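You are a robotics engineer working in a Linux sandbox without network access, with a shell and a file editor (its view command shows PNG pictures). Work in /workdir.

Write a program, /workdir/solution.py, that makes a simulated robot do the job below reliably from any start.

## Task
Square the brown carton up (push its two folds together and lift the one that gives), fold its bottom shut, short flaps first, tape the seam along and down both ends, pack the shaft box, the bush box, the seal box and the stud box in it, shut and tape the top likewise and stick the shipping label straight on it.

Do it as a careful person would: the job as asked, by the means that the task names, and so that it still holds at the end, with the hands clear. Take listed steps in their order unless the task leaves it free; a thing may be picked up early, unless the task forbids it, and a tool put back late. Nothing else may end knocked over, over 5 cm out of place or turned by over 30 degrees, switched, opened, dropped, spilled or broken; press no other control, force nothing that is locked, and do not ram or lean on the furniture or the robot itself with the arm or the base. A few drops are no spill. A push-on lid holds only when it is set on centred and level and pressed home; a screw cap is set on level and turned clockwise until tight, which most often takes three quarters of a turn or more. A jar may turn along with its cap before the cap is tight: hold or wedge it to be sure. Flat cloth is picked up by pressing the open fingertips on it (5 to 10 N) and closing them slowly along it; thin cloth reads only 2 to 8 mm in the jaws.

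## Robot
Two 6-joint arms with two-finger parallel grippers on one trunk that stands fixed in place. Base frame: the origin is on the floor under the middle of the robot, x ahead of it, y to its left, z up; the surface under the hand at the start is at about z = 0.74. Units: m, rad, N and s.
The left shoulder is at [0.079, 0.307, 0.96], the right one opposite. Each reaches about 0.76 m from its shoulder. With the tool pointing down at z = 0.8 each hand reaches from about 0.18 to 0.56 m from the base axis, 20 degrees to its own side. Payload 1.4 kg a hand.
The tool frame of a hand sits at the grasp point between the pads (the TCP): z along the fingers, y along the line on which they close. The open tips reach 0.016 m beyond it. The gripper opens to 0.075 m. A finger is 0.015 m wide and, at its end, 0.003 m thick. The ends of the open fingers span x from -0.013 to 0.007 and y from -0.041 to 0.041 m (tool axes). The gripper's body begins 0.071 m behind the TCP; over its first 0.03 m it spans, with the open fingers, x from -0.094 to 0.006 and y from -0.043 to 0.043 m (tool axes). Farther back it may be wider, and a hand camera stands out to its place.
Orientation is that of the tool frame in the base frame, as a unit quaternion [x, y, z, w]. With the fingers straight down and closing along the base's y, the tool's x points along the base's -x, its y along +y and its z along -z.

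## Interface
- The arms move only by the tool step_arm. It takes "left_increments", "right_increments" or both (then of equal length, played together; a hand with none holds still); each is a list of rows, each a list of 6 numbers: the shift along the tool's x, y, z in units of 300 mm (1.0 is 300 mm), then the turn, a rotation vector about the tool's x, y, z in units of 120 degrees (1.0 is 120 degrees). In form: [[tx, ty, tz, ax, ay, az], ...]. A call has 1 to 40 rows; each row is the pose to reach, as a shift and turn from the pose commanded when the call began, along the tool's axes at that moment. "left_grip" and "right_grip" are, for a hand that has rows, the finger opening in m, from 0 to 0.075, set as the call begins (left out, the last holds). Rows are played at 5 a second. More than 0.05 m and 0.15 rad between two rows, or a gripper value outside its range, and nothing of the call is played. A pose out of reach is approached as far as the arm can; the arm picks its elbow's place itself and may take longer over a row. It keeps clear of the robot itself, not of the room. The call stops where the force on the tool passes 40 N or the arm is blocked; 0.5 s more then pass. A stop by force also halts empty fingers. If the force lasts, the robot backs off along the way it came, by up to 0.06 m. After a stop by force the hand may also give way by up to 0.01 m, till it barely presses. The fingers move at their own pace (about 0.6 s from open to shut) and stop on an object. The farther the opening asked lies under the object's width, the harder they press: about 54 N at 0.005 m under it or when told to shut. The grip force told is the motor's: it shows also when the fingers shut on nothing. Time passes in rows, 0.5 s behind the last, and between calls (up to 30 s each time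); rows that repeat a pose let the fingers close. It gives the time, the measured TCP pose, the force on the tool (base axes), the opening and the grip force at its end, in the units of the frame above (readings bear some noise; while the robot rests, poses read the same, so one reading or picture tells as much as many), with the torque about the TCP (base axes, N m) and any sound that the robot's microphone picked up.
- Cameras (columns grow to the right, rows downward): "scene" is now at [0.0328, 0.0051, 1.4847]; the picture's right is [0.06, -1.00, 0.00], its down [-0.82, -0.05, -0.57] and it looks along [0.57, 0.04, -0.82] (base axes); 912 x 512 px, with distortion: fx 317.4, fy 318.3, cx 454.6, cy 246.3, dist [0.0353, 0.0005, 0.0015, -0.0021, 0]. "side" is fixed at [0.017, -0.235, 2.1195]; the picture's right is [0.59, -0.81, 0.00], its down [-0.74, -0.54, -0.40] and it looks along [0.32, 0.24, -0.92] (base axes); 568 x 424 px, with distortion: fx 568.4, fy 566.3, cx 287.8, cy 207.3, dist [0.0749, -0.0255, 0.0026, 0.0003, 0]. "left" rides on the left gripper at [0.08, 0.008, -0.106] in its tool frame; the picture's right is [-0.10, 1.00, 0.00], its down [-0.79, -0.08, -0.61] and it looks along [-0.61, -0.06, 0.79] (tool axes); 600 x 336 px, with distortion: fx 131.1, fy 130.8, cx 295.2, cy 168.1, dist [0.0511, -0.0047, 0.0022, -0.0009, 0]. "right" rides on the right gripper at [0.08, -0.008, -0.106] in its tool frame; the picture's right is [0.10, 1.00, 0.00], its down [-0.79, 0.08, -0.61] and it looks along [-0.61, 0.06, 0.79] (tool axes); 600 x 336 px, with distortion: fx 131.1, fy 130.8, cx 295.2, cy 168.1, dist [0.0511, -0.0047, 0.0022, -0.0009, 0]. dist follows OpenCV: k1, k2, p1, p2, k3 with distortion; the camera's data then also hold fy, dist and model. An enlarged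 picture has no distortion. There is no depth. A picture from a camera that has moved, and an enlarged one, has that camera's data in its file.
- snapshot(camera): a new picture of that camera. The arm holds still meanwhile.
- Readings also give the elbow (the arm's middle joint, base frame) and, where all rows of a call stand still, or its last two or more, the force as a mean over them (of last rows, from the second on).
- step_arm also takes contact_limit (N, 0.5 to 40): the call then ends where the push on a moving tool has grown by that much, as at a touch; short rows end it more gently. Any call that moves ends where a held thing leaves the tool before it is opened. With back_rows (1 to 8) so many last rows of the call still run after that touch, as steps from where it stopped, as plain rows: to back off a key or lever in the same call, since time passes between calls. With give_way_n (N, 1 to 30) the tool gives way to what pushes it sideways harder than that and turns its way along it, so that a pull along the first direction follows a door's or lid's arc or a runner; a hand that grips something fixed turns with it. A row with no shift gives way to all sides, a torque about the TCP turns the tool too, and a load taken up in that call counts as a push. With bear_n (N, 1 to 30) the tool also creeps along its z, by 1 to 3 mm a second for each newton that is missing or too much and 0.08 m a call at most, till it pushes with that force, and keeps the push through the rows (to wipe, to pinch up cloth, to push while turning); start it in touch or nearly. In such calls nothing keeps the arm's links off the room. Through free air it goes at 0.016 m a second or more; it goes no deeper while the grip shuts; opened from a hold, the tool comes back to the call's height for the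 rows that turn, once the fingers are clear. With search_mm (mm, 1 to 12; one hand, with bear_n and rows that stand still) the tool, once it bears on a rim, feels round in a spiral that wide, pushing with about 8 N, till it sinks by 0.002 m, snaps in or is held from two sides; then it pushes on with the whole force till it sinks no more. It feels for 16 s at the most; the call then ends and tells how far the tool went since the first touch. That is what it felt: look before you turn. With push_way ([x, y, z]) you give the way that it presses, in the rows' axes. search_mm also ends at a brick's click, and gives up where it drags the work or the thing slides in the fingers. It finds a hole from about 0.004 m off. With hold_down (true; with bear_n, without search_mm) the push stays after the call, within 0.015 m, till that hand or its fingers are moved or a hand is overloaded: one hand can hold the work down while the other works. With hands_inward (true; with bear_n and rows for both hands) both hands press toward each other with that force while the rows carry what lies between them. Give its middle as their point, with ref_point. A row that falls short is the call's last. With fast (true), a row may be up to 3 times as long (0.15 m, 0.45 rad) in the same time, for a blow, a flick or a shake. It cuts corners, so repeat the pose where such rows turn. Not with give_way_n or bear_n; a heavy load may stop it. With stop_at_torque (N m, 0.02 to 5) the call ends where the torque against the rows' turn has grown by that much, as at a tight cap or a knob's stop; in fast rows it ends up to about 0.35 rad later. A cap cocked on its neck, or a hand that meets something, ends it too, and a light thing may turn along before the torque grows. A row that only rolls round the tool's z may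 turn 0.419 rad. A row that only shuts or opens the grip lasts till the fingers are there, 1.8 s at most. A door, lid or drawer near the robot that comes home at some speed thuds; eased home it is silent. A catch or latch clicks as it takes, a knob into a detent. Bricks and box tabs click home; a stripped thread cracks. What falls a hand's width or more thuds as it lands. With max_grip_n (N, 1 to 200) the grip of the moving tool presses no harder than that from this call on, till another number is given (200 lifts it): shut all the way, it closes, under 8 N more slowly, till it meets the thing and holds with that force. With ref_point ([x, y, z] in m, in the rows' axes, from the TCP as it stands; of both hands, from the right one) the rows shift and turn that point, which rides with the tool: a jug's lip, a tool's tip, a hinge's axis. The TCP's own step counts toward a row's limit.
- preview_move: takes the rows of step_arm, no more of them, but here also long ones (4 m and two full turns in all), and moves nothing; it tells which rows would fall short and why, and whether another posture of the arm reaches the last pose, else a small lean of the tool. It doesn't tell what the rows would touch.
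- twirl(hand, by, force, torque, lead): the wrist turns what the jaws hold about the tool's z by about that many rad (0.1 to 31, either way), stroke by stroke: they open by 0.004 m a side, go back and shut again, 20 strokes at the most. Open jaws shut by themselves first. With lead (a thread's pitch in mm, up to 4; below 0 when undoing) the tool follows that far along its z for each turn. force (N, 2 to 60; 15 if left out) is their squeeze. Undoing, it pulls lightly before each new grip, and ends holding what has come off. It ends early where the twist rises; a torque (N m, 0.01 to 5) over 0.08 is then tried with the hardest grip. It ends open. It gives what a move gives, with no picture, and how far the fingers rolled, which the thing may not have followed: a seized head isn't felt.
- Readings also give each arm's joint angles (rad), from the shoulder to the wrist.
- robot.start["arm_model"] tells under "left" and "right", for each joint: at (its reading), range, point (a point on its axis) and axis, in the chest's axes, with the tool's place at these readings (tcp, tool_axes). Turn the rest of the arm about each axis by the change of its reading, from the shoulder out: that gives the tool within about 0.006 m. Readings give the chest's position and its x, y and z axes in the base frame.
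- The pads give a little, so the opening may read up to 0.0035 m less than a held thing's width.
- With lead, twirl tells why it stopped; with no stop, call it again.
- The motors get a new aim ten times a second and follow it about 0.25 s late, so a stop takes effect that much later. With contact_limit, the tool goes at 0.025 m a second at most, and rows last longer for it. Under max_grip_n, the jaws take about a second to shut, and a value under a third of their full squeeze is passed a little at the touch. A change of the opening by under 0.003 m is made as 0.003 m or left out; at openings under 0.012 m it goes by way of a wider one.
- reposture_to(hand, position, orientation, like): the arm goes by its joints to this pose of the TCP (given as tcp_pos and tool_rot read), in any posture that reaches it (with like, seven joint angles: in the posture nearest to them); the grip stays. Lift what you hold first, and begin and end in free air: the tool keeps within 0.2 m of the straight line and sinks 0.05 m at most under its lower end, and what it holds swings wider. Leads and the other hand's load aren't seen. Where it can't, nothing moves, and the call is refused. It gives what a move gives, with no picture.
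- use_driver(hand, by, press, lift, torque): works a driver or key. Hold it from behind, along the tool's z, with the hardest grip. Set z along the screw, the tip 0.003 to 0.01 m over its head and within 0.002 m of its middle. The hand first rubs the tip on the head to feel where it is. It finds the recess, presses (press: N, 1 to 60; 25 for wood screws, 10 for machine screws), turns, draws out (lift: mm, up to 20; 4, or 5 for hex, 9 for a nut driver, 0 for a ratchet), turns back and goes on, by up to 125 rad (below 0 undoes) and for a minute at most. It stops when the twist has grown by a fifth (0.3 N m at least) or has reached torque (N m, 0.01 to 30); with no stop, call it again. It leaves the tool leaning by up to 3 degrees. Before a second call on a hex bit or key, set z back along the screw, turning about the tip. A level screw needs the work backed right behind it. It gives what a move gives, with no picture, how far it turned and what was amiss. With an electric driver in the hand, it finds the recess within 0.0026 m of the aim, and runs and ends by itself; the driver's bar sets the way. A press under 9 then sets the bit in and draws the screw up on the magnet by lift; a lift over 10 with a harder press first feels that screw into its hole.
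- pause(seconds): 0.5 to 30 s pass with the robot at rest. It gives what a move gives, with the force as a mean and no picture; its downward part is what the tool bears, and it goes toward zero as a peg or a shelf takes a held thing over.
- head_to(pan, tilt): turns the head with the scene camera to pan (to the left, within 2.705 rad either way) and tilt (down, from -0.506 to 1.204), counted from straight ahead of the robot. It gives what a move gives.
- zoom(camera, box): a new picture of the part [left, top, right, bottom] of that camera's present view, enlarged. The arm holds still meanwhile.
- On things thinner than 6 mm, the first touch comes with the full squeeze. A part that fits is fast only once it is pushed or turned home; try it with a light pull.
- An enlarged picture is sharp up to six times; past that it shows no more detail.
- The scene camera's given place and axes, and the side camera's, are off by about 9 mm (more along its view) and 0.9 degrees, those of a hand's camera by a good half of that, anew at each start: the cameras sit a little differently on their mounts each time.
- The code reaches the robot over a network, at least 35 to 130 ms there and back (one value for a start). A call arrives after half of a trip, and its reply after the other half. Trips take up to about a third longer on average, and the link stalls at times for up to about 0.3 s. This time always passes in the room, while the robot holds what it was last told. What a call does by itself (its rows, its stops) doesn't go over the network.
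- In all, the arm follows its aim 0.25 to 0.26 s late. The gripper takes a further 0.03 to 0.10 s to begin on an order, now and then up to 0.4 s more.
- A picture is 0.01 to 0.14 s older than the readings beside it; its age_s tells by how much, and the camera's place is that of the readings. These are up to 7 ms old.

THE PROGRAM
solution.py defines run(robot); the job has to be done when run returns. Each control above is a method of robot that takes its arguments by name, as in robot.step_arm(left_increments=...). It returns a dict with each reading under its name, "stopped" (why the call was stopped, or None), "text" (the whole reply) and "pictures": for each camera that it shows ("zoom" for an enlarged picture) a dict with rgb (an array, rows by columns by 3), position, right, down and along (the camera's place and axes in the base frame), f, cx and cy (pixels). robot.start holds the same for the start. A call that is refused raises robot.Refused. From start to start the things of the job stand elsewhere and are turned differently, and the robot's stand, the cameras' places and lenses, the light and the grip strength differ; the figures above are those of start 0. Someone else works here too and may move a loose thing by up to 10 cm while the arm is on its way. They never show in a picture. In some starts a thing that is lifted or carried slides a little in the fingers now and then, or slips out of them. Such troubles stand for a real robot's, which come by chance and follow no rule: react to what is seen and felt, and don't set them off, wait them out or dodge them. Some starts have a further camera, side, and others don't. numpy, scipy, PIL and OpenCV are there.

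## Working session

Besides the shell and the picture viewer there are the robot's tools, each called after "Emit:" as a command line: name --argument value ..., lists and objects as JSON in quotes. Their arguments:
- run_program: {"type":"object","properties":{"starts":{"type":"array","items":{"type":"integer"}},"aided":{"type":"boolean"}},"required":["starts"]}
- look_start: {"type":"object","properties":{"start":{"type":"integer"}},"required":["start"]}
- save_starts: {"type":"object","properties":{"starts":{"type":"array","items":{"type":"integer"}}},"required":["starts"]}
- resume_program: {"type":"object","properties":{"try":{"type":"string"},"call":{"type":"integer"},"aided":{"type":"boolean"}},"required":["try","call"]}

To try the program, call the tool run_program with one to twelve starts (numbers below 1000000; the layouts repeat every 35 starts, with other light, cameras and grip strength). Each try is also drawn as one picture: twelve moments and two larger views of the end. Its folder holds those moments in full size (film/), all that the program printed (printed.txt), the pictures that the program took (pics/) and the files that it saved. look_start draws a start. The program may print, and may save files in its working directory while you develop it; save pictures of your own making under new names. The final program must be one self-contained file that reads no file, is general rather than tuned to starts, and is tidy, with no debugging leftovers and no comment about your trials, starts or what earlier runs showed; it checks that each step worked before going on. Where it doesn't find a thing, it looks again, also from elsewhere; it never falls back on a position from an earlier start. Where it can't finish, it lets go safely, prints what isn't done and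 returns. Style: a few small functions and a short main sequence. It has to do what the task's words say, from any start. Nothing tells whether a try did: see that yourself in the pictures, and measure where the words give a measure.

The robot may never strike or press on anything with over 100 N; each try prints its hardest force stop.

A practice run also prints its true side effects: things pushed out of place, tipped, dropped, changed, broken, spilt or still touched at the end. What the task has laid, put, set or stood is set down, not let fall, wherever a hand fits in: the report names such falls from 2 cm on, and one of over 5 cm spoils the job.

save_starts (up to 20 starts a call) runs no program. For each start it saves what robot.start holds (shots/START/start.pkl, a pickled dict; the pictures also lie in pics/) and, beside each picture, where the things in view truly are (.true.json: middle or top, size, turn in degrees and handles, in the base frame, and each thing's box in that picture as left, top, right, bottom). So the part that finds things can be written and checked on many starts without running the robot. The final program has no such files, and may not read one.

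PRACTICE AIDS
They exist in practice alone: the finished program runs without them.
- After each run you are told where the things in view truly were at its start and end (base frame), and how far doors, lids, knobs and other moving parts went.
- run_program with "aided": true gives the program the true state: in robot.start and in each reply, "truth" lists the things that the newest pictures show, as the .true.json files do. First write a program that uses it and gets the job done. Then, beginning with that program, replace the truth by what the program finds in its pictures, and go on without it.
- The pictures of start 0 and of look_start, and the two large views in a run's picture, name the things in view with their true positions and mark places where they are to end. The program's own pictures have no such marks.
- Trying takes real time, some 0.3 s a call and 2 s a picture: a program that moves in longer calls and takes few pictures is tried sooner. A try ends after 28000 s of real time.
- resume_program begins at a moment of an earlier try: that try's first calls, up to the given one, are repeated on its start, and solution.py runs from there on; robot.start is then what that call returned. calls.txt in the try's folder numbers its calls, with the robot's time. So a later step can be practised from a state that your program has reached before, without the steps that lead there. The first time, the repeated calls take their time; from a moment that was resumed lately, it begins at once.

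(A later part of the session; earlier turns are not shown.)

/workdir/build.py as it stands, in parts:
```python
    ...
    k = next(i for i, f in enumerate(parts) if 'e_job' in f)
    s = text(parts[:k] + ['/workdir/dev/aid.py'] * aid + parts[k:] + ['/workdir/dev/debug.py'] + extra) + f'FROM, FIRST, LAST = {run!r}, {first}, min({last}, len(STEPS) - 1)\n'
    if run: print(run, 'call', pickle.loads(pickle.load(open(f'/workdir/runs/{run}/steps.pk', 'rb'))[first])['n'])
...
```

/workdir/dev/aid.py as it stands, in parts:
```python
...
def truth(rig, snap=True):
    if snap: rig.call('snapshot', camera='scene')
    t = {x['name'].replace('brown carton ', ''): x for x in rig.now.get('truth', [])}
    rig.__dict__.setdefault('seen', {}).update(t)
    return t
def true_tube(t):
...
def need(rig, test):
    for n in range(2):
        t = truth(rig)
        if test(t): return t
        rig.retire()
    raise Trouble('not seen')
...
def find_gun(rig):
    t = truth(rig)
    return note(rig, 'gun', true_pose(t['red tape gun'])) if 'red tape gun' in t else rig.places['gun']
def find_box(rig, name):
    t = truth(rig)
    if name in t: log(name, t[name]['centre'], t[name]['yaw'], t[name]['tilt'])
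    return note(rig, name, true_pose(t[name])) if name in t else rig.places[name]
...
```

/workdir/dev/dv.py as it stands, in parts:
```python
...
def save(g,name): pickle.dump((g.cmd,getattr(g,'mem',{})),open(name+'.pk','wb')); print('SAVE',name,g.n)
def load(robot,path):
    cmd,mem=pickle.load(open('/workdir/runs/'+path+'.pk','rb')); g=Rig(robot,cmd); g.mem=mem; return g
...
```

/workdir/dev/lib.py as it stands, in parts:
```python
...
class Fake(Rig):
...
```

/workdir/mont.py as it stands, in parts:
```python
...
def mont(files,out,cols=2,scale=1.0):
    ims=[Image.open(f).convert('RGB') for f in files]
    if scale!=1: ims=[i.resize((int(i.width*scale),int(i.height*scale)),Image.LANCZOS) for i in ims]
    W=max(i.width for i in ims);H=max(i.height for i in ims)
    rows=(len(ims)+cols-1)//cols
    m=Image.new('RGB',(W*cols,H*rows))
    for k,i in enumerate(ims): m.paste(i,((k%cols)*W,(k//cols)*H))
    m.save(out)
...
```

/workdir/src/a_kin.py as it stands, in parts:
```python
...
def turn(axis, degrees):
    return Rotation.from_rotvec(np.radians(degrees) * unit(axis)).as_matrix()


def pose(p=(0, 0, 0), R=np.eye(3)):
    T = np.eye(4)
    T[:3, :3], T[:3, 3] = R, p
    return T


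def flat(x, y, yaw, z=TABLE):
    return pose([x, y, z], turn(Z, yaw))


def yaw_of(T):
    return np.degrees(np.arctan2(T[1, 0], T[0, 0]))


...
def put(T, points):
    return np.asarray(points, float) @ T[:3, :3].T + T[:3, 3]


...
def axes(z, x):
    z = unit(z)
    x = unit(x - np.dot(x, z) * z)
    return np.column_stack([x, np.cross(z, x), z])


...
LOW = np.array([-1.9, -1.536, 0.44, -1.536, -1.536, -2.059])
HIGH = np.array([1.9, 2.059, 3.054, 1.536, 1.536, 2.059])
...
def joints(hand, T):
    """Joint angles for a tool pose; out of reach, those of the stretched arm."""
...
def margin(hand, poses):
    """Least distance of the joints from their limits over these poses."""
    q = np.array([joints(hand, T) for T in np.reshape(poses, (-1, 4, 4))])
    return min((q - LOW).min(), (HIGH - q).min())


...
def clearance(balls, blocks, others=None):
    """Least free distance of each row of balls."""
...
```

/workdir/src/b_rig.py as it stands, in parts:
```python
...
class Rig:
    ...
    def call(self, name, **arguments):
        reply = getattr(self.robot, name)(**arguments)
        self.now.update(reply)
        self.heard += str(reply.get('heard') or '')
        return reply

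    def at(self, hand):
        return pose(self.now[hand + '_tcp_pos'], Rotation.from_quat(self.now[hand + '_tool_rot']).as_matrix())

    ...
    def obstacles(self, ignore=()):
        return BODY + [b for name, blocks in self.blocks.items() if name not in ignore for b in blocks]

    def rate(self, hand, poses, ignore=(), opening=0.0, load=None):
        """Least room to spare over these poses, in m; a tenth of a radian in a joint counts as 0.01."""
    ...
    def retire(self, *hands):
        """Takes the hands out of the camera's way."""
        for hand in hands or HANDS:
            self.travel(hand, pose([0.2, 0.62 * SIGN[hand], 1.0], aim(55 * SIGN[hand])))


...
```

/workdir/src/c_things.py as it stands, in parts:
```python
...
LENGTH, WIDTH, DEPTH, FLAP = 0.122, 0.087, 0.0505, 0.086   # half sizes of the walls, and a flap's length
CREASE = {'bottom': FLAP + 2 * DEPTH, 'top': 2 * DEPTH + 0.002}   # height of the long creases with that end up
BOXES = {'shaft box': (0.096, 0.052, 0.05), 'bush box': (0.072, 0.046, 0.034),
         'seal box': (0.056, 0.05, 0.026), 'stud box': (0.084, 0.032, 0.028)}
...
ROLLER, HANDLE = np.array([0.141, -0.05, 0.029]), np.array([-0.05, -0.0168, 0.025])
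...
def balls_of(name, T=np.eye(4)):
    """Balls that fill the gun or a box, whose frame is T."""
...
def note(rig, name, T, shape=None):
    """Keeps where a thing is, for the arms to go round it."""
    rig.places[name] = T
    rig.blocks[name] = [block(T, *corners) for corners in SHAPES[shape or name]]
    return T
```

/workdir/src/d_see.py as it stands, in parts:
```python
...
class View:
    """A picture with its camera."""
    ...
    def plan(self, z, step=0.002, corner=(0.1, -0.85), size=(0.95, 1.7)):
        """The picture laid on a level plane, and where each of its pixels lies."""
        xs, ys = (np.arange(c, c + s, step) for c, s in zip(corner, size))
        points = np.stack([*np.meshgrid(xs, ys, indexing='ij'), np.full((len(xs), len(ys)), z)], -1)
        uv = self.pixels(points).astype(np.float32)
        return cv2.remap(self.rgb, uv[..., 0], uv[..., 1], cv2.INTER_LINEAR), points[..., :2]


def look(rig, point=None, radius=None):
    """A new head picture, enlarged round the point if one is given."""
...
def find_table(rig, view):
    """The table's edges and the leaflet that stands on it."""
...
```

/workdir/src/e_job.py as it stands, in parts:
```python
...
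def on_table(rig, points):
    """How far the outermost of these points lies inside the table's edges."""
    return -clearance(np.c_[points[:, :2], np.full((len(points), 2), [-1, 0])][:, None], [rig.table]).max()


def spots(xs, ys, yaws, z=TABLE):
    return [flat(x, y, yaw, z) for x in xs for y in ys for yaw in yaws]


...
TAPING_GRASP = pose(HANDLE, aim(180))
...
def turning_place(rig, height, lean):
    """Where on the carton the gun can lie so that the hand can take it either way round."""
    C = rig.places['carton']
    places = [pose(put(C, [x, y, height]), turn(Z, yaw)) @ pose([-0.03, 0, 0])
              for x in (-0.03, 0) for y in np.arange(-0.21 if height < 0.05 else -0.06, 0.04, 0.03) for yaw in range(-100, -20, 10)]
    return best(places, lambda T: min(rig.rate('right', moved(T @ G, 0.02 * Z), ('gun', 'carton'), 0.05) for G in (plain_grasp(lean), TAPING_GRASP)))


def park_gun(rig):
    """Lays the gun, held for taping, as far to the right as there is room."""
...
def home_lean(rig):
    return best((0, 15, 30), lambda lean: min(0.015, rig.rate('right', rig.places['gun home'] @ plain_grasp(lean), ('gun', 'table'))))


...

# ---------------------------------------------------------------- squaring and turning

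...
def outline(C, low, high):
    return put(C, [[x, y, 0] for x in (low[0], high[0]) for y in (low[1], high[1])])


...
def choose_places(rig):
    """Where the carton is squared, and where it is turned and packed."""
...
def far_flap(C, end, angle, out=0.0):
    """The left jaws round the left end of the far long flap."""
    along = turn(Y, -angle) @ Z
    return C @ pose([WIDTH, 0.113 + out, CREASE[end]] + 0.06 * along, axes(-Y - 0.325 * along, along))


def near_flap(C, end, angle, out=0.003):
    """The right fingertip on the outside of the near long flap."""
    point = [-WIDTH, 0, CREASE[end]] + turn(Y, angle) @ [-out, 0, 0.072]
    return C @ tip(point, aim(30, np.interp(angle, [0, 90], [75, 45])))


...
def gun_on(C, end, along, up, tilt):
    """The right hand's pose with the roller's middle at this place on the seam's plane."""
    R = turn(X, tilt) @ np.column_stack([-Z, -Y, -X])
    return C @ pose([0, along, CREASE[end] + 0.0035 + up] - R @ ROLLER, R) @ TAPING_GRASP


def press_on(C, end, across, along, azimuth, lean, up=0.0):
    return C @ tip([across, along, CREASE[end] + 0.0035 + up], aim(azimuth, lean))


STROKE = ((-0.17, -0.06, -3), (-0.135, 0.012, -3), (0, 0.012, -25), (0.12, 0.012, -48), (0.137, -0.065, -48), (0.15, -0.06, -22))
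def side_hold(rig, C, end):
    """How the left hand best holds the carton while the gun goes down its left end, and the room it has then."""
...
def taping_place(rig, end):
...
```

```bash
cd /workdir && cat dev/aid.py dev/debug.py dev/lib.py dev/x_data.py mont.py; ls runs | tail -30
```

```text
# ---- aided perception
def truth(rig, snap=True):
    if snap: rig.call('snapshot', camera='scene')
    t = {x['name'].replace('brown carton ', ''): x for x in rig.now.get('truth', [])}
    rig.__dict__.setdefault('seen', {}).update(t)
    return t
def true_tube(t):
    est = []
    for k in ('left wall', 'right wall', 'back wall'):
        if k not in t: continue
        x = t[k]; c = np.array(x['centre']); a = unit(x['axis']); d = c - x['pivot']; d = unit(d - (d @ a) * a)
        if k == 'back wall': s = 180 - x['now']; l = d; w = turn(a, s - 180) @ l; c = c - 0.087 * w
        else: s = x['now']; w = d if k == 'right wall' else -d; l = turn(a, 180 - s) @ w; c = c + 0.122 * l * (1 if k == 'right wall' else -1)
        est.append(np.r_[c, a, l, w, s])
    if not est: return None
    e = np.mean(est, 0); return dict(c=e[:3], a=unit(e[3:6]), l=unit(e[6:9]), w=unit(e[9:12]), s=e[12])
def need(rig, test):
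    for n in range(2):
        t = truth(rig)
        if test(t): return t
        rig.retire()
    raise Trouble('not seen')
def true_pose(x): return flat(*x['centre'][:2], x['yaw'], x['foot_top_z'][0])
def survey(rig):
    rig.blocks['table'] = [block(pose(), [0.15, -1, 0.6], [1.2, 1, 0.82])]
    rig.retire(); rig.call('head_to', pan=0, tilt=1.0); t = truth(rig)
    find_table(rig, View(rig.now['pictures']['scene']))
    lb = t['shipping label']; F = flat(*lb['centre'][:2], lb['yaw'] + 90) @ pose([0.026, 0, 0]); note(rig, 'feeder', F)
    rig.places['gun home'] = find_gun(rig); find_carton(rig, 'flat')
    for name in BOXES: find_box(rig, name)
def find_gun(rig):
    t = truth(rig)
    return note(rig, 'gun', true_pose(t['red tape gun'])) if 'red tape gun' in t else rig.places['gun']
def find_box(rig, name):
    t = truth(rig)
    if name in t: log(name, t[name]['centre'], t[name]['yaw'], t[name]['tilt'])
    return note(rig, name, true_pose(t[name])) if name in t else rig.places[name]
def flaps(t): return ' '.join(f"{''.join(w[0] for w in k.split())}={x['now']:.0f}" for k, x in sorted(t.items()) if 'now' in x and abs(x['now']) > 2)
def find_carton(rig, shape):
    t = need(rig, true_tube); f = true_tube(t); yaw = np.degrees(np.arctan2(-f['l'][0], f['l'][1]))
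    C = flat(*f['c'][:2], yaw)
    if shape == 'flat': C = C @ pose([0, 0.087, 0])
    log('carton', shape, C[:2, 3], round(f['c'][2], 3), round(yaw, 1), flaps(t))
    return note(rig, 'carton', C, shape)
def find_shear(rig, C):
    f = true_tube(truth(rig)); return f['s'] if f else -1
def true_gun(rig):
    x = truth(rig).get('red tape gun')
    if not x: return None
    G = rig.at('right') @ np.linalg.inv(TAPING_GRASP); c = put(G, [0, 0, 0.029]); h = put(G, [-0.0935, -0.0168, 0.029])
    R = Rotation.align_vectors([np.subtract(x['handles'][0], x['centre']), G[:3, 2]], [h - c, G[:3, 2]], weights=[100, 0.001])[0].as_matrix()
    return np.array(x['centre']) + R @ (put(G, ROLLER) - c), put(G, ROLLER)
def find_roller(rig): return true_gun(rig)[0]
def roller_report(rig, C, end):
    g = true_gun(rig); t = truth(rig, False); f = true_tube(t)
    if g is None: return ''
    return (f"true {(put(np.linalg.inv(C), g[0]) - (CREASE[end] + 0.0035) * Z) * 1000} read {(put(np.linalg.inv(C), g[1]) - (CREASE[end] + 0.0035) * Z) * 1000}".replace('  ', ' '),
            (put(np.linalg.inv(C), f['c'])[:2] * 1000).round() if f else '')


# ---- development only
import pickle, time, traceback
from PIL import Image
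np.set_printoptions(precision=3, suppress=True, linewidth=200)
def log(*a): print(*a, file=open('o.txt', 'a'))
def shot(rig, name, camera='scene'):
    Image.fromarray(rig.call('snapshot', camera=camera)['pictures'][camera]['rgb']).save(name + '.png')
_call = Rig.call
def call(self, name, **k):
    self.n = getattr(self, 'n', 0) + 1; r = _call(self, name, **k)
    short = [v for a, v in r.items() if 'out of reach' in a]
    if r.get('stopped') or short: log('  STOP', self.n, str(r['stopped'])[:100], [x[:100] for x in short])
    return r
Rig.call = call
def run(robot):
    rig = Rig(robot); states = {}
    if FROM:
        states = {k: v for k, v in pickle.load(open(f'/workdir/runs/{FROM}/steps.pk', 'rb')).items() if k <= FIRST}
        state = pickle.loads(states[FIRST]); state['now'].update(rig.now); rig.__dict__.update(state)
    def keep(i):
        states[i] = pickle.dumps({**{k: v for k, v in rig.__dict__.items() if k != 'robot'}, 'now': {k: v for k, v in rig.now.items() if k not in ('pictures', 'text')}})
        pickle.dump(states, open('steps.pk', 'wb'))
    for i, (name, step) in list(enumerate(STEPS))[FIRST:LAST + 1]:
        keep(i); log(f'== {i} {name}: call {getattr(rig, "n", 0)} t {rig.now["time"]:.0f} cpu {time.process_time():.0f}')
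        try: step(rig)
        except Exception:
            log(traceback.format_exc()[-900:]); shot(rig, 'fail'); return
        shot(rig, f's{i:02d}')
    keep(LAST + 1); log(f'== {LAST + 1} end: call {rig.n}')
    if 'extra' in globals(): extra(rig)
import glob, json, pickle, sys
import numpy as np
from PIL import Image
for f in sorted(glob.glob('/workdir/src/*.py')):
    if 'e_job' in f and 'survey' not in globals(): survey=None
    exec(open(f).read())
np.set_printoptions(precision=3, suppress=True, linewidth=200)
log=print
def pic(f):
    c=json.load(open(f[:-4]+'.json')); c['rgb']=np.array(Image.open(f).convert('RGB')); return c
class Fake(Rig):
    def __init__(s):
        s.blocks={}; s.places={}; s.load={h:np.zeros((0,4)) for h in HANDS}; s.now={'left_opening':0.075,'right_opening':0.075}
def record(rig):
    T = {x['name']: x for x in rig.now['truth']}; data = {}
    def keep(name):
        T.update({x['name']: x for x in rig.now.get('truth', [])}); data[name] = next(iter(rig.now['pictures'].values()))
    rig.blocks['table'] = [block(pose(), [0.15, -1, 0.6], [1.2, 1, 0.82])]
    rig.retire(); rig.call('head_to', pan=0, tilt=1.2); look(rig); keep('steep')
    for k, p in enumerate(([0.16, 0.41], [0.16, -0.41], [-0.03, 0])): look(rig, np.r_[p, 0.89], 0.09); keep(f'plate{k}')
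    rig.call('head_to', pan=0, tilt=1.05); look(rig); keep('wide')
    look(rig, np.array([0.45, -0.35, 0.78]), 0.22); keep('right'); look(rig, np.array([0.46, 0.06, 0.75]), 0.22); keep('flat')
    look(rig, np.array([0.48, 0.5, 0.76]), 0.22); keep('left')
    for k, r in (('red tape gun', 0.16), ('shipping label', 0.1), *((b, 0.08) for b in BOXES)):
        if k in T: look(rig, np.array(T[k]['centre']), r); keep(k)
    pickle.dump((T, data), open('data.pk', 'wb'))
STEPS = (('record', record),)
import sys
from PIL import Image
def mont(files,out,cols=2,scale=1.0):
    ims=[Image.open(f).convert('RGB') for f in files]
    if scale!=1: ims=[i.resize((int(i.width*scale),int(i.height*scale)),Image.LANCZOS) for i in ims]
    W=max(i.width for i in ims);H=max(i.height for i in ims)
    rows=(len(ims)+cols-1)//cols
    m=Image.new('RGB',(W*cols,H*rows))
    for k,i in enumerate(ims): m.paste(i,((k%cols)*W,(k//cols)*H))
    m.save(out)
if __name__=='__main__':
    mont(sys.argv[4:],sys.argv[1],int(sys.argv[2]),float(sys.argv[3]))
046_start31
047_start31
048_start31
049_start31
050_start31
051_start31
052_start31
053_start31
054_start31
055_start31
056_start31
057_start31
058_start31
059_start31
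060_start31
061_start31
062_start25
063_start25
064_start0
064_start1
064_start10
064_start11
064_start13
064_start14
064_start15
064_start21
064_start23
064_start3
064_start34
064_start6
```

View /workdir/start0/pics/000_scene.png

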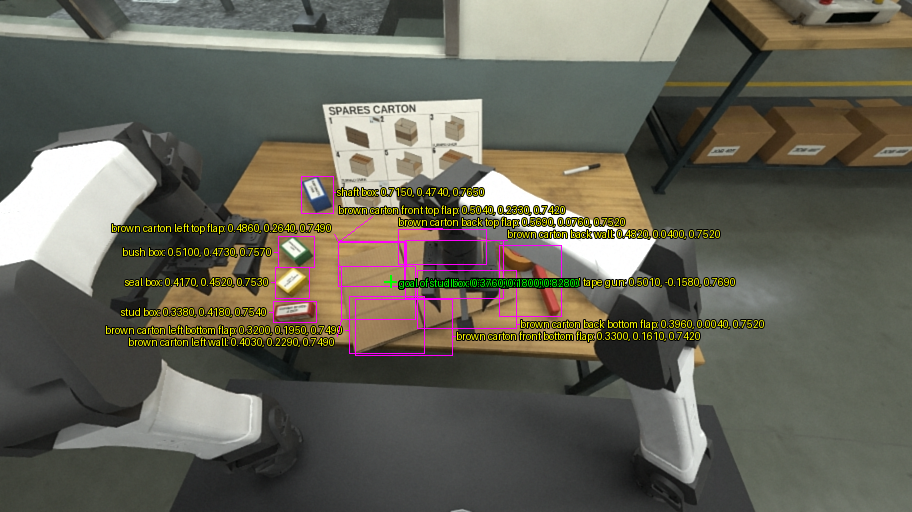

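```bash
cd /workdir && python3 - <<'E'
import pickle,glob
from PIL import Image
T,d=pickle.load(open('runs/064_start0/data.pk','rb'))
print(list(T), list(d))
for k in ('red tape gun','shipping label','shaft box'): print(T[k])
fs=[]
for s in (0,1,3,6):
    T,d=pickle.load(open(f'runs/064_start{s}/data.pk','rb'))
    Image.fromarray(d['wide']['rgb']).save(f'v/w{s}.png'); fs.append(f'v/w{s}.png')
from mont import mont
mont(fs,'v/a.png',2,1.0)
E
```

```text
['brown carton', 'shaft box', 'brown carton inside', 'bush box', 'seal box', 'stud box', 'shipping label', 'brown carton back bottom flap', 'brown carton front bottom flap', 'brown carton left bottom flap', 'brown carton back wall', 'brown carton left wall', 'red tape gun', 'brown carton left top flap', 'brown carton back top flap', 'brown carton front top flap', 'label feeder'] ['steep', 'plate0', 'plate1', 'plate2', 'wide', 'right', 'flat', 'left', 'red tape gun', 'shipping label', 'shaft box', 'bush box', 'seal box', 'stud box']
{'name': 'red tape gun', 'centre': [0.501, -0.158, 0.769], 'size': [0.307, 0.125, 0.058], 'yaw': 14.0, 'tilt': 0, 'foot_top_z': [0.74, 0.798], 'handles': [[0.414, -0.197, 0.769]]}
{'name': 'shipping label', 'centre': [0.44, -0.34, 0.815], 'size': [0.076, 0.114, 0.0], 'yaw': -119.0, 'tilt': 0, 'foot_top_z': [0.814, 0.816]}
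{'name': 'shaft box', 'centre': [0.715, 0.474, 0.765], 'size': [0.096, 0.052, 0.05], 'yaw': -147.0, 'tilt': 0, 'foot_top_z': [0.74, 0.79]}
```

View /workdir/v/a.png

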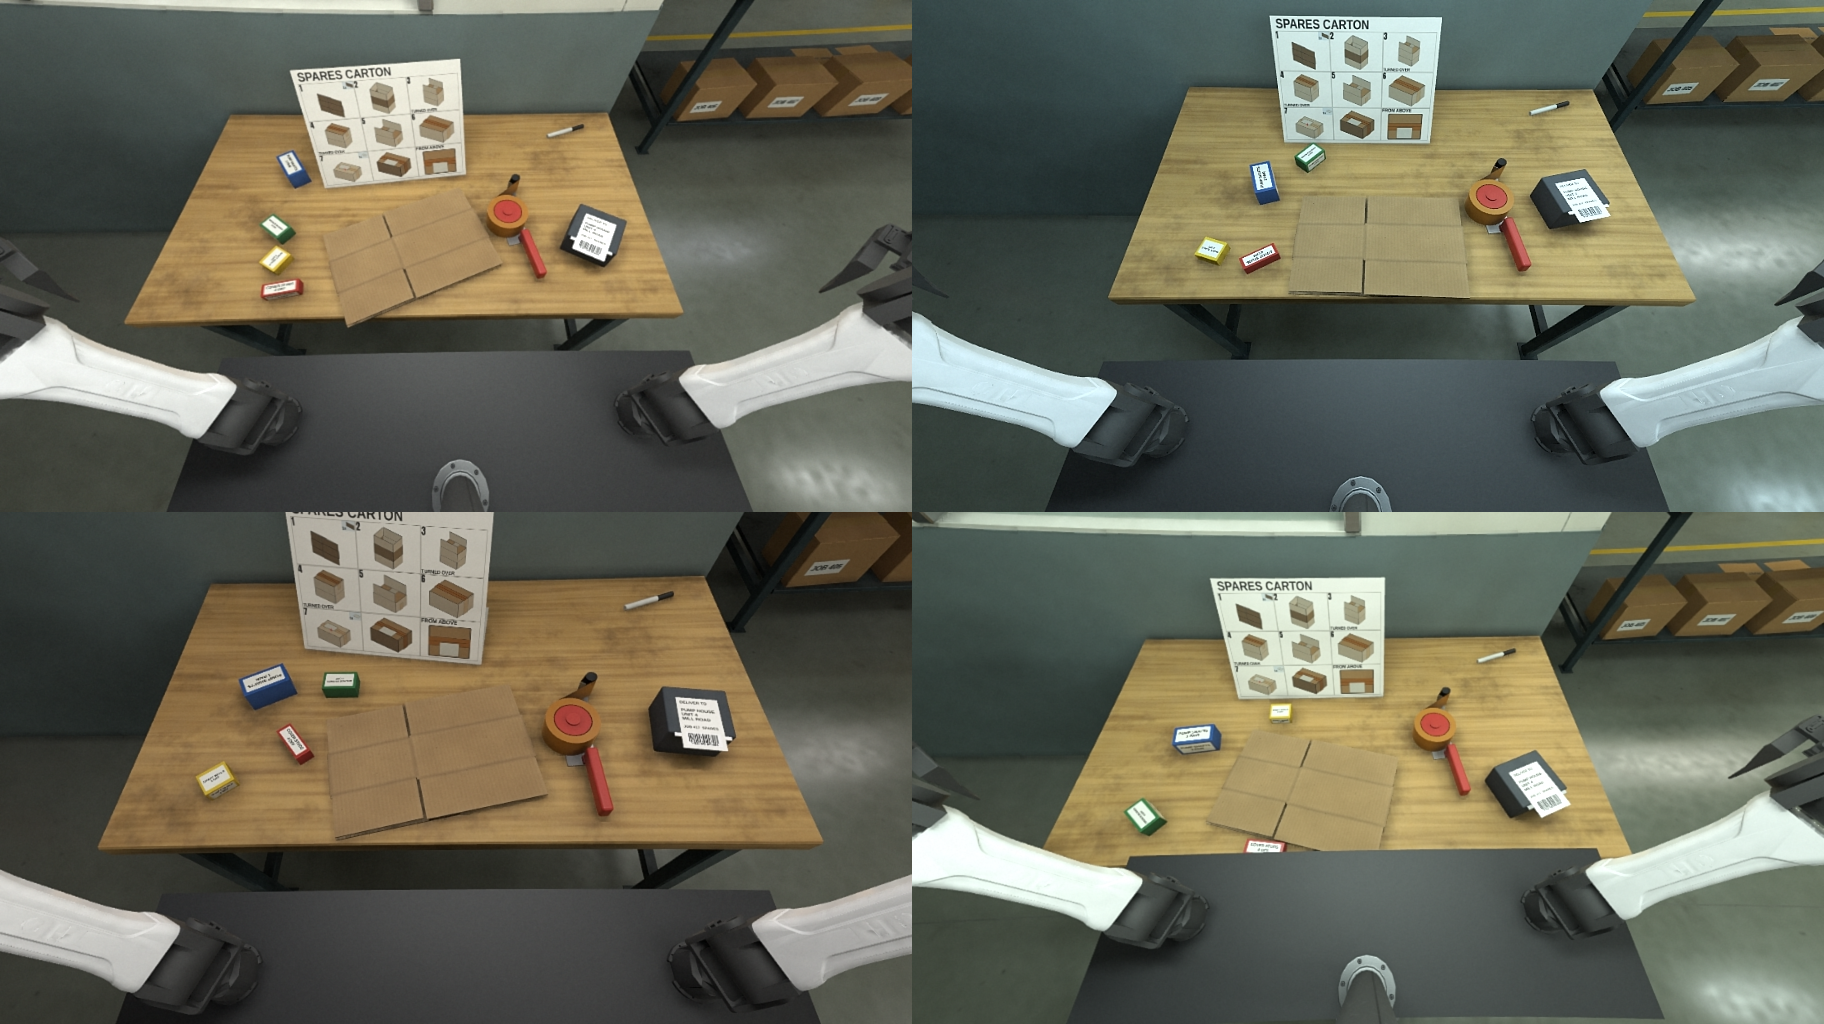

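```bash
cd /workdir && python3 - <<'E'
s=open('dev/aid.py').read()
a=s.index('def truth'); b=s.index('def true_tube')
s=s[:a]+'''def truth(rig, snap=True, at=None, radius=0.2):
    if snap:
        if at is None: look(rig)
        else: look(rig, np.asarray(at, float), radius)
    t = {x['name'].replace('brown carton ', ''): x for x in rig.now.get('truth', [])}
    rig.__dict__.setdefault('seen', {}).update(t)
    return t
'''+s[b:]
s=s.replace('''def need(rig, test):
    for n in range(2):
        t = truth(rig)
''','''def need(rig, test, at=None, radius=0.2):
    for n in range(2):
        t = truth(rig, True, at, radius)
''')
s=s.replace('''    rig.retire(); rig.call('head_to', pan=0, tilt=1.0); t = truth(rig)
    find_table(rig, View(rig.now['pictures']['scene']))
''','''    truth(rig, False); rig.retire(); rig.call('head_to', pan=0, tilt=1.05); truth(rig)
    find_table(rig, View(rig.now['pictures']['scene']))
    truth(rig, True, [0.45, -0.35, 0.78], 0.25); truth(rig, True, [0.45, 0.45, 0.78], 0.25); truth(rig, True, [0.45, 0.1, 0.78], 0.25); t = rig.seen
''')
s=s.replace('''def find_gun(rig):
    t = truth(rig)
''','''def find_gun(rig):
    t = truth(rig, True, rig.places['gun'][:3, 3] if 'gun' in rig.places else rig.seen['red tape gun']['centre'], 0.08)
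''')
s=s.replace('''def find_box(rig, name):
    t = truth(rig)
''','''def find_box(rig, name):
    t = truth(rig, True, rig.places[name][:3, 3] if name in rig.places else rig.seen[name]['centre'], 0.1)
''')
s=s.replace('''    t = need(rig, true_tube); f''','''    t = need(rig, true_tube, rig.places['carton'][:3, 3] + 0.07 * Z if 'carton' in rig.places else None); f''')
s=s.replace("f = true_tube(truth(rig)); return","f = true_tube(truth(rig, True, C[:3, 3] + 0.05 * Z)); return")
s=s.replace('''    x = truth(rig).get('red tape gun')
    if not x: return None
    G = rig.at('right') @ np.linalg.inv(TAPING_GRASP); c''','''    G = rig.at('right') @ np.linalg.inv(TAPING_GRASP)
    x = truth(rig, True, put(G, ROLLER), 0.1).get('red tape gun')
    if not x: return None
    c''')
open('dev/aid.py','w').write(s)
E
cat > dev/plan.py <<'E'
import sys,time; sys.path.insert(0,'/workdir/dev')
exec(open('/workdir/dev/lib.py').read())
def true_pose(x): return flat(*x['centre'][:2], x['yaw'], x['foot_top_z'][0])
exec(open('/workdir/dev/aid.py').read().split('def true_tube')[1].join(['def true_tube','']).split('def need')[0])
def fake(s):
    T,d=pickle.load(open(f'/workdir/runs/064_start{s}/data.pk','rb')); t={k.replace('brown carton ',''):v for k,v in T.items()}
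    r=Fake(); r.mount=np.eye(4); find_table(r,View(d['wide']))
    lb=t['shipping label']; note(r,'feeder',flat(*lb['centre'][:2], lb['yaw'] + 90) @ pose([0.026, 0, 0]))
    r.places['gun home']=note(r,'gun',true_pose(t['red tape gun']))
    f=true_tube(t); yaw=np.degrees(np.arctan2(-f['l'][0], f['l'][1])); note(r,'carton',flat(*f['c'][:2], yaw)@pose([0,0.087,0]),'flat')
    for b in BOXES:
        if b in t: note(r,b,true_pose(t[b]))
    return r
def show(T): return f'({T[0,3]:.2f},{T[1,3]:.2f},{yaw_of(T):.0f})'
if __name__=='__main__':
  for s in (0,1,3,6,10,11,13,14,15,21,23,34):
    t0=time.time(); r=fake(s); out=[s,'carton',show(r.places['carton']),'gun',show(r.places['gun']),'feeder',show(r.places['feeder'])]
    try:
        lean=home_lean(r); out+=['lean',lean]; out+=['turn',show(turning_place(r,0.012,lean))]
        del r.blocks['gun']
        def set_down(rig,hand,name,grasp,place): note(rig,name,place)
        park_gun(r); out+=['park',show(r.places['gun'])]
        choose_places(r); out+=['station',show(r.places['station']),'sq',show(r.places['squaring'])]
        del r.blocks['gun']
        out+=['tape',show(taping_place(r,'bottom')),show(taping_place(r,'top'))]
    except Trouble as e: out+=['FAIL',e]
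    print(*out,f'{time.time()-t0:.1f}s')
E
python3 dev/plan.py
```

```text
table 0.2560000000000001 [-0.538  0.758] leaflet 0.6640000000000005 -0.021999999999999242 0.40600000000000114
0 carton (0.42,0.20,22) gun (0.50,-0.16,14) feeder (0.46,-0.35,-29) lean 0 turn (0.45,0.02,-50) park (0.40,-0.48,165) station (0.42,0.12,13) sq (0.38,0.16,19) FAIL there is no room 3.7s
table 0.3200000000000002 [-0.718  0.57 ] leaflet 0.7560000000000006 -0.17419999999999938 0.23400000000000098
1 carton (0.46,0.05,-2) gun (0.53,-0.33,7) feeder (0.57,-0.51,14) lean 0 turn (0.41,-0.14,-60) park (0.37,-0.57,75) station (0.45,0.00,0) sq (0.44,0.07,11) FAIL there is no room 3.9s
table 0.27200000000000013 [-0.658  0.63 ] leaflet 0.7240000000000005 -0.06599999999999928 0.3540000000000011
3 carton (0.43,0.15,12) gun (0.47,-0.23,4) feeder (0.50,-0.45,-7) lean 0 turn (0.43,-0.04,-40) park (0.34,-0.63,105) station (0.45,0.00,0) sq (0.44,0.07,11) FAIL there is no room 4.0s
table 0.2120000000000001 [-0.594  0.726] leaflet 0.6680000000000005 -0.04999999999999927 0.39800000000000113
6 carton (0.36,0.22,-14) gun (0.46,-0.20,8) feeder (0.33,-0.38,22) lean 0 turn (0.31,0.10,-50) park (0.37,-0.54,180) station (0.51,0.00,0) sq (0.44,0.07,11) FAIL there is no room 3.7s
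table 0.30800000000000016 [-0.642  0.654] leaflet 0.8000000000000006 -0.15399999999999936 0.270000000000001
10 carton (0.51,0.15,0) gun (0.53,-0.25,2) feeder (0.49,-0.41,0) lean 0 turn (0.46,-0.04,-50) park (0.37,-0.63,75) station (0.48,0.04,5) sq (0.44,0.07,11) FAIL there is no room 3.6s
table 0.2160000000000001 [-0.698  0.61 ] leaflet 0.7080000000000005 -0.22599999999999942 0.20600000000000096
11 carton (0.36,0.13,32) gun (0.49,-0.28,5) feeder (0.36,-0.46,15) lean 0 turn (0.43,-0.04,-50) park (0.37,-0.63,180) station (0.45,0.00,0) sq (0.44,0.07,11) FAIL there is no room 4.1s
table 0.30800000000000016 [-0.522  0.754] leaflet 0.7640000000000006 -0.05399999999999927 0.36732000000000126
13 carton (0.51,0.20,-12) gun (0.59,-0.17,-4) feeder (0.58,-0.35,23) lean 15 turn (0.41,0.02,-40) park (0.37,-0.51,75) station (0.45,0.04,1) sq (0.44,0.13,11) FAIL there is no room 3.9s
table 0.2160000000000001 [-0.614  0.666] leaflet 0.6640000000000005 -0.04199999999999926 0.3860000000000011
14 carton (0.44,0.19,-27) gun (0.44,-0.16,-6) feeder (0.32,-0.36,9) lean 0 turn (0.35,0.08,-40) park (0.37,-0.54,180) station (0.51,0.00,0) sq (0.44,0.07,11) FAIL there is no room 3.9s
table 0.2200000000000001 [-0.562  0.722] leaflet 0.7120000000000005 -0.06999999999999929 0.3540000000000011
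15 carton (0.41,0.25,0) gun (0.43,-0.15,2) feeder (0.39,-0.31,0) lean 0 turn (0.36,0.06,-40) park (0.40,-0.48,180) FAIL there is no room 2.6s
table 0.3600000000000002 [-0.634  0.678] leaflet 0.8480000000000006 -0.03799999999999926 0.270000000000001Traceback (most recent call last):
  File "/workdir/dev/plan.py", line 17, in <module>
    t0=time.time(); r=fake(s); out=[s,'carton',show(r.places['carton']),'gun',show(r.places['gun']),'feeder',show(r.places['feeder'])]
                      ~~~~^^^
  File "/workdir/dev/plan.py", line 9, in fake
    r.places['gun home']=note(r,'gun',true_pose(t['red tape gun']))
                                                ~^^^^^^^^^^^^^^^^
KeyError: 'red tape gun'
```

```bash
cd /workdir && cat > /tmp/t1.py <<'E'
exec(open('/workdir/dev/plan.py').read().split("if __name__")[0])
r=fake(1); del r.blocks['gun']; r.places['station']=flat(.45,0,0)
ignore = ('carton', 'table') + tuple(BOXES)
for end in ('bottom','top'):
  rows=[]
  for C in spots(np.arange(0.40, 0.55, 0.03), np.arange(-0.06, 0.16, 0.03), range(25, 86, 10)):
    rim = np.c_[outline(C, [-0.09, -0.125], [0.09, 0.125]) + 0.03 * Z, np.zeros(4)]
    c=[on_table(r, rim) - 0.01, clearance(rim[None], r.obstacles(ignore))[0] - 0.01,
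                    r.rate('right', [gun_on(C, end, *at) for at in STROKE], ignore, 0.022, balls_of('gun', np.linalg.inv(TAPING_GRASP))),
                    r.rate('left', [far_flap(C, end, a) for a in (0, 88)], ignore),
                    r.rate('right', [near_flap(C, end, 0, 0.035), near_flap(C, end, 88)], ignore)]
    c=[x+1 if x<-.5 else x for x in c]
    c.append(side_hold(r,C,end)[0])
    rows.append((min(c[2:]),show(C),np.round(c,3)))
  rows.sort(key=lambda x:-x[0])
  print(end)
  for x in rows[:12]: print(x[1],x[2])
E
python3 /tmp/t1.py
```

```text
table 0.3200000000000002 [-0.718  0.57 ] leaflet 0.7560000000000006 -0.17419999999999938 0.23400000000000098
bottom
(0.43,0.06,25) [-0.034  0.129  0.051 -0.024  0.051 -0.028]
(0.46,0.12,35) [-0.015  0.139  0.037 -0.027  0.073 -0.029]
(0.43,0.12,35) [-0.045  0.118  0.037 -0.028  0.065 -0.03 ]
(0.52,0.15,35) [ 0.045  0.08  -0.02  -0.023  0.028 -0.031]
(0.55,0.15,35) [ 0.075  0.051 -0.02  -0.028 -0.02  -0.031]
(0.46,0.15,25) [-0.004  0.149 -0.02   0.003  0.078 -0.032]
(0.40,0.06,25) [-0.064  0.1    0.038 -0.025  0.045 -0.032]
(0.49,0.15,35) [ 0.015  0.109 -0.02  -0.017  0.055 -0.033]
(0.46,0.12,25) [-0.004  0.149 -0.02  -0.     0.072 -0.033]
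(0.46,0.15,35) [-0.015  0.139 -0.02  -0.014  0.074 -0.033]
(0.49,0.12,35) [ 0.015  0.109  0.028 -0.032  0.072 -0.034]
(0.49,0.15,25) [ 0.026  0.12  -0.02   0.011  0.061 -0.034]
top
(0.49,0.15,25) [ 0.026  0.12  -0.02  -0.014  0.073 -0.018]
(0.49,0.09,25) [ 0.026  0.12   0.007 -0.021  0.056 -0.021]
(0.52,0.15,35) [ 0.045  0.08  -0.02  -0.023  0.059 -0.018]
(0.49,0.12,25) [ 0.026  0.12  -0.02  -0.018  0.064 -0.024]
(0.52,0.15,25) [ 0.056  0.091 -0.02  -0.004  0.065 -0.024]
(0.46,0.15,25) [-0.004  0.149 -0.02  -0.025  0.066 -0.025]
(0.52,0.09,25) [ 0.056  0.091 -0.02  -0.017  0.065 -0.025]
(0.52,0.12,25) [ 0.056  0.091 -0.02  -0.007  0.073 -0.027]
(0.55,0.15,35) [ 0.075  0.051 -0.02  -0.028  0.031 -0.022]
(0.49,0.06,25) [ 0.026  0.12   0.046 -0.029  0.048 -0.012]
(0.46,0.12,25) [-0.004  0.149 -0.02  -0.029  0.056 -0.021]
(0.52,0.06,25) [ 0.056  0.091  0.042 -0.031  0.058 -0.02 ]
```

```bash
cd /workdir && cat > /tmp/t1.py <<'E'
exec(open('/workdir/dev/plan.py').read().split("if __name__")[0])
r=fake(1); del r.blocks['gun']; r.places['station']=flat(.45,0,0)
ignore = ('carton', 'table') + tuple(BOXES)
print(LOW,HIGH)
for C in (flat(.46,.02,55),flat(.401,.026,3),flat(.46,.02,30)):
  end='bottom'
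  print(show(C))
  for a in (0,45,88): T=far_flap(C,end,a); print(' far',a,joints('left',T),T[:3,3],T[:3,2], r.rate('left',T,ignore))
  for at in STROKE: T=gun_on(C,end,*at); print(' gun',at,joints('right',T),T[:3,3],T[:3,2], r.rate('right',T,ignore,0.022,balls_of('gun', np.linalg.inv(TAPING_GRASP))))
  for hold in [(0.066, along, azimuth - yaw_of(C), lean) for along in (0.04, 0.08) for azimuth in (-100, -70) for lean in (55, 70)]:
     print(' hold',np.round(hold,2),joints('left',press_on(C,end,*hold)))
  print(side_hold(r,C,end))
E
python3 /tmp/t1.py
```

```text
table 0.3200000000000002 [-0.718  0.57 ] leaflet 0.7560000000000006 -0.17419999999999938 0.23400000000000098
[-1.9   -1.536  0.44  -1.536 -1.536 -2.059] [1.9   2.059 3.054 1.536 1.536 2.059]
(0.46,0.02,55)
 far 0 [-0.206 -0.073  2.814 -0.83  -0.384 -3.01 ] [0.417 0.156 0.987] [ 0.779 -0.545 -0.309] -1.0951055016940943
 far 45 [-0.427  0.054  2.918 -1.18   0.041 -2.34 ] [0.393 0.121 0.969] [ 0.904 -0.366 -0.219] -1.028125469178468
 far 88 [-0.525  0.586  2.938 -1.942  0.228 -1.606] [0.383 0.107 0.929] [ 0.956 -0.292 -0.011] -1.0406478229809175
 gun (-0.17, -0.06, -3) [ 0.166  0.542  1.588 -0.56   0.794 -0.052] [ 0.621 -0.088  1.063] [0.574 0.819 0.   ] 0.07418497521694134
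 gun (-0.135, 0.012, -3) [ 0.221  0.391  1.521 -0.34   0.739 -0.052] [ 0.592 -0.067  1.135] [0.574 0.819 0.   ] 0.07969616572105624
 gun (0, 0.012, -25) [ 0.736 -0.01   2.038 -0.458  0.224 -0.436] [0.421 0.052 1.13 ] [0.574 0.819 0.   ] 0.10155367172161928
 gun (0.12, 0.012, -48) [ 1.332  0.103  2.108 -0.64  -0.372 -0.838] [0.266 0.161 1.095] [0.574 0.819 0.   ] 0.05683830895746727
 gun (0.137, -0.065, -48) [ 1.376  0.291  2.236 -0.956 -0.416 -0.838] [0.252 0.171 1.018] [0.574 0.819 0.   ] 0.052434736999349196
 gun (0.15, -0.06, -22) [ 1.149  0.079  2.239 -0.747 -0.19  -0.384] [0.306 0.133 1.06 ] [0.574 0.819 0.   ] 0.0750567479937918
 hold [   0.07    0.04 -155.     55.  ] [-0.187  0.66   1.245  1.219 -0.96   1.549]
 hold [   0.07    0.04 -155.     70.  ] [-0.113  0.747  1.249  1.313 -1.217  1.749]
 hold [   0.07    0.04 -125.     55.  ] [-0.234  0.267  1.889  0.319 -0.753  0.716]
 hold [   0.07    0.04 -125.     70.  ] [-0.158  0.25   2.136 -0.173 -0.964  0.552]
 hold [   0.07    0.08 -155.     55.  ] [-0.146  0.527  1.457  1.2   -0.959  1.621]
 hold [   0.07    0.08 -155.     70.  ] [-0.065  0.643  1.434  1.356 -1.206  1.881]
 hold [   0.07    0.08 -125.     55.  ] [-0.19   0.14   2.039  0.331 -0.78   0.765]
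 hold [   0.07    0.08 -125.     70.  ] [-0.104  0.13   2.271 -0.136 -1.007  0.613]
(np.float64(0.032859112283255915), (0.066, 0.04, np.float64(-140.0), 70))
(0.40,0.03,3)
 far 0 [ 0.036  0.644  1.579  0.87  -1.256 -1.623] [0.482 0.143 0.987] [ 0.05  -0.95  -0.309] 0.02798300705800503
 far 45 [ 0.034  0.421  2.155 -0.257 -1.243 -1.611] [0.44  0.141 0.969] [ 0.268 -0.938 -0.219] 0.029253728594774597
 far 88 [ 0.033  0.661  2.365 -1.423 -1.237 -1.573] [0.422 0.14  0.929] [ 0.358 -0.934 -0.011] 0.011309164408047079
 gun (-0.17, -0.06, -3) [ 0.592 -0.384  2.593 -0.639 -0.539 -0.052] [ 0.415 -0.167  1.063] [0.999 0.052 0.   ] 0.046069118345279804
 gun (-0.135, 0.012, -3) [ 0.714 -0.378  2.294 -0.345 -0.661 -0.052] [ 0.413 -0.132  1.135] [0.999 0.052 0.   ] 0.0760015745019937
 gun (0, 0.012, -25) [ 1.145  0.315  1.661 -0.405 -1.093 -0.436] [0.402 0.077 1.13 ] [0.999 0.052 0.   ] 0.044302842034991
 gun (0.12, 0.012, -48) [ 1.299  1.264  0.24   0.067 -1.246 -0.838] [0.392 0.266 1.095] [0.999 0.052 0.   ] -1.01998
 gun (0.137, -0.065, -48) [ 1.307  1.409  0.24  -0.078 -1.255 -0.838] [0.392 0.283 1.018] [0.999 0.052 0.   ] -1.01998
 gun (0.15, -0.06, -22) [ 1.261  0.894  1.014 -0.338 -1.208 -0.384] [0.395 0.217 1.06 ] [0.999 0.052 0.   ] 0.03275200392886137
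 hold [   0.07    0.04 -103.     55.  ] [-0.249  0.656  1.252  1.128 -0.956  1.442]
 hold [   0.07    0.04 -103.     70.  ] [-0.176  0.709  1.311  1.119 -1.222  1.568]
 hold [  0.07   0.04 -73.    55.  ] [-0.305  0.286  1.875  0.266 -0.708  0.643]
 hold [  0.07   0.04 -73.    70.  ] [-0.234  0.267  2.131 -0.243 -0.902  0.479]
 hold [   0.07    0.08 -103.     55.  ] [-0.16   0.653  1.256  1.254 -0.96   1.597]
 hold [   0.07    0.08 -103.     70.  ] [-0.085  0.756  1.239  1.387 -1.211  1.827]
 hold [  0.07   0.08 -73.    55.  ] [-0.203  0.253  1.903  0.343 -0.772  0.75 ]
 hold [  0.07   0.08 -73.    70.  ] [-0.125  0.237  2.145 -0.138 -0.99   0.588]
(np.float64(-0.028654196053222867), (0.066, 0.04, np.float64(-88.0), 55))
(0.46,0.02,30)
 far 0 [ 0.031  0.273  2.309 -0.41  -0.993 -2.62 ] [0.479 0.161 0.987] [ 0.476 -0.824 -0.309] -1.0560526123844167
 far 45 [-0.05   0.27   2.572 -0.967 -0.748 -2.122] [0.442 0.14  0.969] [ 0.665 -0.714 -0.219] -1.0062573269994877
 far 88 [-0.09   0.584  2.661 -1.661 -0.643 -1.596] [0.427 0.131 0.929] [ 0.743 -0.669 -0.011] -1.0124766107384973
 gun (-0.17, -0.06, -3) [ 0.204  0.164  2.113 -0.707  0.319 -0.052] [ 0.56  -0.145  1.063] [0.866 0.5   0.   ] 0.08288870818019774
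 gun (-0.135, 0.012, -3) [ 0.299  0.041  1.949 -0.419  0.225 -0.052] [ 0.543 -0.115  1.135] [0.866 0.5   0.   ] 0.11051862631064646
 gun (0, 0.012, -25) [ 0.926  0.126  1.894 -0.449 -0.402 -0.436] [0.438 0.066 1.13 ] [0.866 0.5   0.   ] 0.09741620894433098
 gun (0.12, 0.012, -48) [ 1.317  0.604  1.418 -0.451 -0.793 -0.838] [0.344 0.23  1.095] [0.866 0.5   0.   ] 0.05830127932170673
 gun (0.137, -0.065, -48) [ 1.341  0.75   1.494 -0.673 -0.817 -0.838] [0.335 0.244 1.018] [0.866 0.5   0.   ] 0.05592897101550112
 gun (0.15, -0.06, -22) [ 1.214  0.467  1.73  -0.626 -0.691 -0.384] [0.368 0.187 1.06 ] [0.866 0.5   0.   ] 0.06856164416079423
 hold [   0.07    0.04 -130.     55.  ] [-0.194  0.821  0.969  1.324 -0.96   1.537]
 hold [   0.07    0.04 -130.     70.  ] [-0.125  0.897  0.983  1.397 -1.218  1.714]
 hold [   0.07    0.04 -100.     55.  ] [-0.238  0.387  1.728  0.358 -0.751  0.712]
 hold [   0.07    0.04 -100.     70.  ] [-0.169  0.36   1.988 -0.144 -0.955  0.541]
 hold [   0.07    0.08 -130.     55.  ] [-0.126  0.727  1.133  1.351 -0.958  1.656]
 hold [   0.07    0.08 -130.     70.  ] [-0.053  0.847  1.085  1.53  -1.202  1.913]
 hold [   0.07    0.08 -100.     55.  ] [-0.161  0.301  1.834  0.397 -0.796  0.797]
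 hold [   0.07    0.08 -100.     70.  ] [-0.084  0.282  2.074 -0.072 -1.021  0.636]
(np.float64(-0.0278327075920999), (0.066, 0.04, np.float64(-115.0), 55))
```

```bash
cd /workdir && cat > /tmp/t1.py <<'E'
exec(open('/workdir/dev/plan.py').read().split("if __name__")[0])
r=fake(1); del r.blocks['gun']; r.places['station']=flat(.45,0,0)
ignore = ('carton', 'table') + tuple(BOXES)
def ff(C,end,angle,phi,flip,out=0):
    along = turn(Y, -angle) @ Z
    return C @ pose([WIDTH, 0.113 + out, CREASE[end]] + 0.06 * along, axes(-Y - np.tan(np.radians(phi)) * along, flip*along))
for end in ('bottom','top'):
 for flip in (1,-1):
  for phi in (0,18,35,50):
    print(end,flip,phi,'station',[round(min(margin('left',ff(C,end,a,phi,flip)) for a in (0,45,88)),2) for C in (flat(.45,0,0),flat(.42,.12,13),flat(.51,0,0),flat(.48,.08,10),flat(.45,.08,20))],
      'goal',[[round(margin('left',ff(C,end,a,phi,flip)),2) for a in (0,25,50)] for C in (flat(.46,.02,55),flat(.49,.0,55),flat(.46,.02,45))])
E
python3 /tmp/t1.py | sed 's/np.float64//g'
```

```text
table 0.3200000000000002 [-0.718  0.57 ] leaflet 0.7560000000000006 -0.17419999999999938 0.23400000000000098
bottom 1 0 station [(-1.08), (-0.81), (-1.08), (-1.08), (-1.08)] goal [[(-1.08), (-0.65), (-0.29)], [(-1.08), (-0.65), (-0.21)], [(-1.08), (-0.65), (-0.21)]]
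bottom 1 18 station [(0.28), (0.09), (-0.2), (0.25), (0.01)] goal [[(-0.95), (-0.59), (-0.2)], [(-0.97), (-0.6), (-0.21)], [(-0.82), (-0.48), (-0.12)]]
bottom 1 35 station [(0.16), (-0.07), (-0.2), (0.12), (-0.12)] goal [[(-0.85), (-0.63), (-0.32)], [(-0.88), (-0.64), (-0.32)], [(-0.64), (-0.44), (-0.16)]]
bottom 1 50 station [(0.06), (-0.2), (-0.2), (0.01), (-0.22)] goal [[(-0.81), (-0.73), (-0.55)], [(-0.84), (-0.73), (-0.53)], [(-0.56), (-0.48), (-0.28)]]
bottom -1 0 station [(0.01), (-1.08), (0.0), (-0.01), (-0.11)] goal [[(0.26), (0.2), (0.14)], [(0.39), (0.33), (0.18)], [(0.4), (0.29), (0.16)]]
bottom -1 18 station [(0.07), (-0.18), (-0.2), (0.02), (-0.22)] goal [[(0.52), (0.42), (0.31)], [(0.63), (0.54), (0.44)], [(0.65), (0.48), (0.3)]]
bottom -1 35 station [(-0.02), (-0.32), (-0.2), (-0.07), (-0.29)] goal [[(0.83), (0.71), (0.57)], [(0.95), (0.83), (0.69)], [(0.96), (0.73), (0.5)]]
bottom -1 50 station [(-0.2), (-0.39), (-0.2), (-0.1), (-0.26)] goal [[(0.98), (1.0), (0.72)], [(0.97), (1.13), (0.74)], [(0.91), (0.99), (0.74)]]
top 1 0 station [(-1.08), (-0.68), (-1.08), (-1.08), (-1.08)] goal [[(-1.08), (-0.69), (-0.71)], [(-1.08), (-0.65), (-0.53)], [(-1.08), (-0.65), (-0.52)]]
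top 1 18 station [(0.09), (-0.18), (0.07), (0.04), (-0.27)] goal [[(-0.95), (-0.59), (-0.38)], [(-0.97), (-0.6), (-0.21)], [(-0.82), (-0.48), (-0.25)]]
top 1 35 station [(-0.08), (-0.39), (-0.2), (-0.14), (-0.46)] goal [[(-0.85), (-0.63), (-0.32)], [(-0.88), (-0.64), (-0.32)], [(-0.64), (-0.44), (-0.16)]]
top 1 50 station [(-0.22), (-0.59), (-0.2), (-0.28), (-0.61)] goal [[(-0.81), (-0.73), (-0.55)], [(-0.84), (-0.73), (-0.53)], [(-0.56), (-0.48), (-0.28)]]
top -1 0 station [(-0.07), (-1.08), (0.0), (-0.12), (-0.43)] goal [[(-0.2), (-0.32), (-0.53)], [(-0.09), (-0.19), (-0.35)], [(-0.08), (-0.22), (-0.46)]]
top -1 18 station [(-0.21), (-0.56), (0.01), (-0.27), (-0.6)] goal [[(0.33), (0.25), (0.11)], [(0.47), (0.39), (0.21)], [(0.48), (0.31), (0.08)]]
top -1 35 station [(-0.33), (-0.76), (-0.2), (-0.4), (-0.7)] goal [[(0.6), (0.49), (0.42)], [(0.73), (0.63), (0.57)], [(0.74), (0.52), (0.36)]]
top -1 50 station [(-0.37), (-0.85), (-0.2), (-0.45), (-0.67)] goal [[(0.88), (0.76), (0.69)], [(1.02), (0.91), (0.74)], [(1.01), (0.76), (0.58)]]
```

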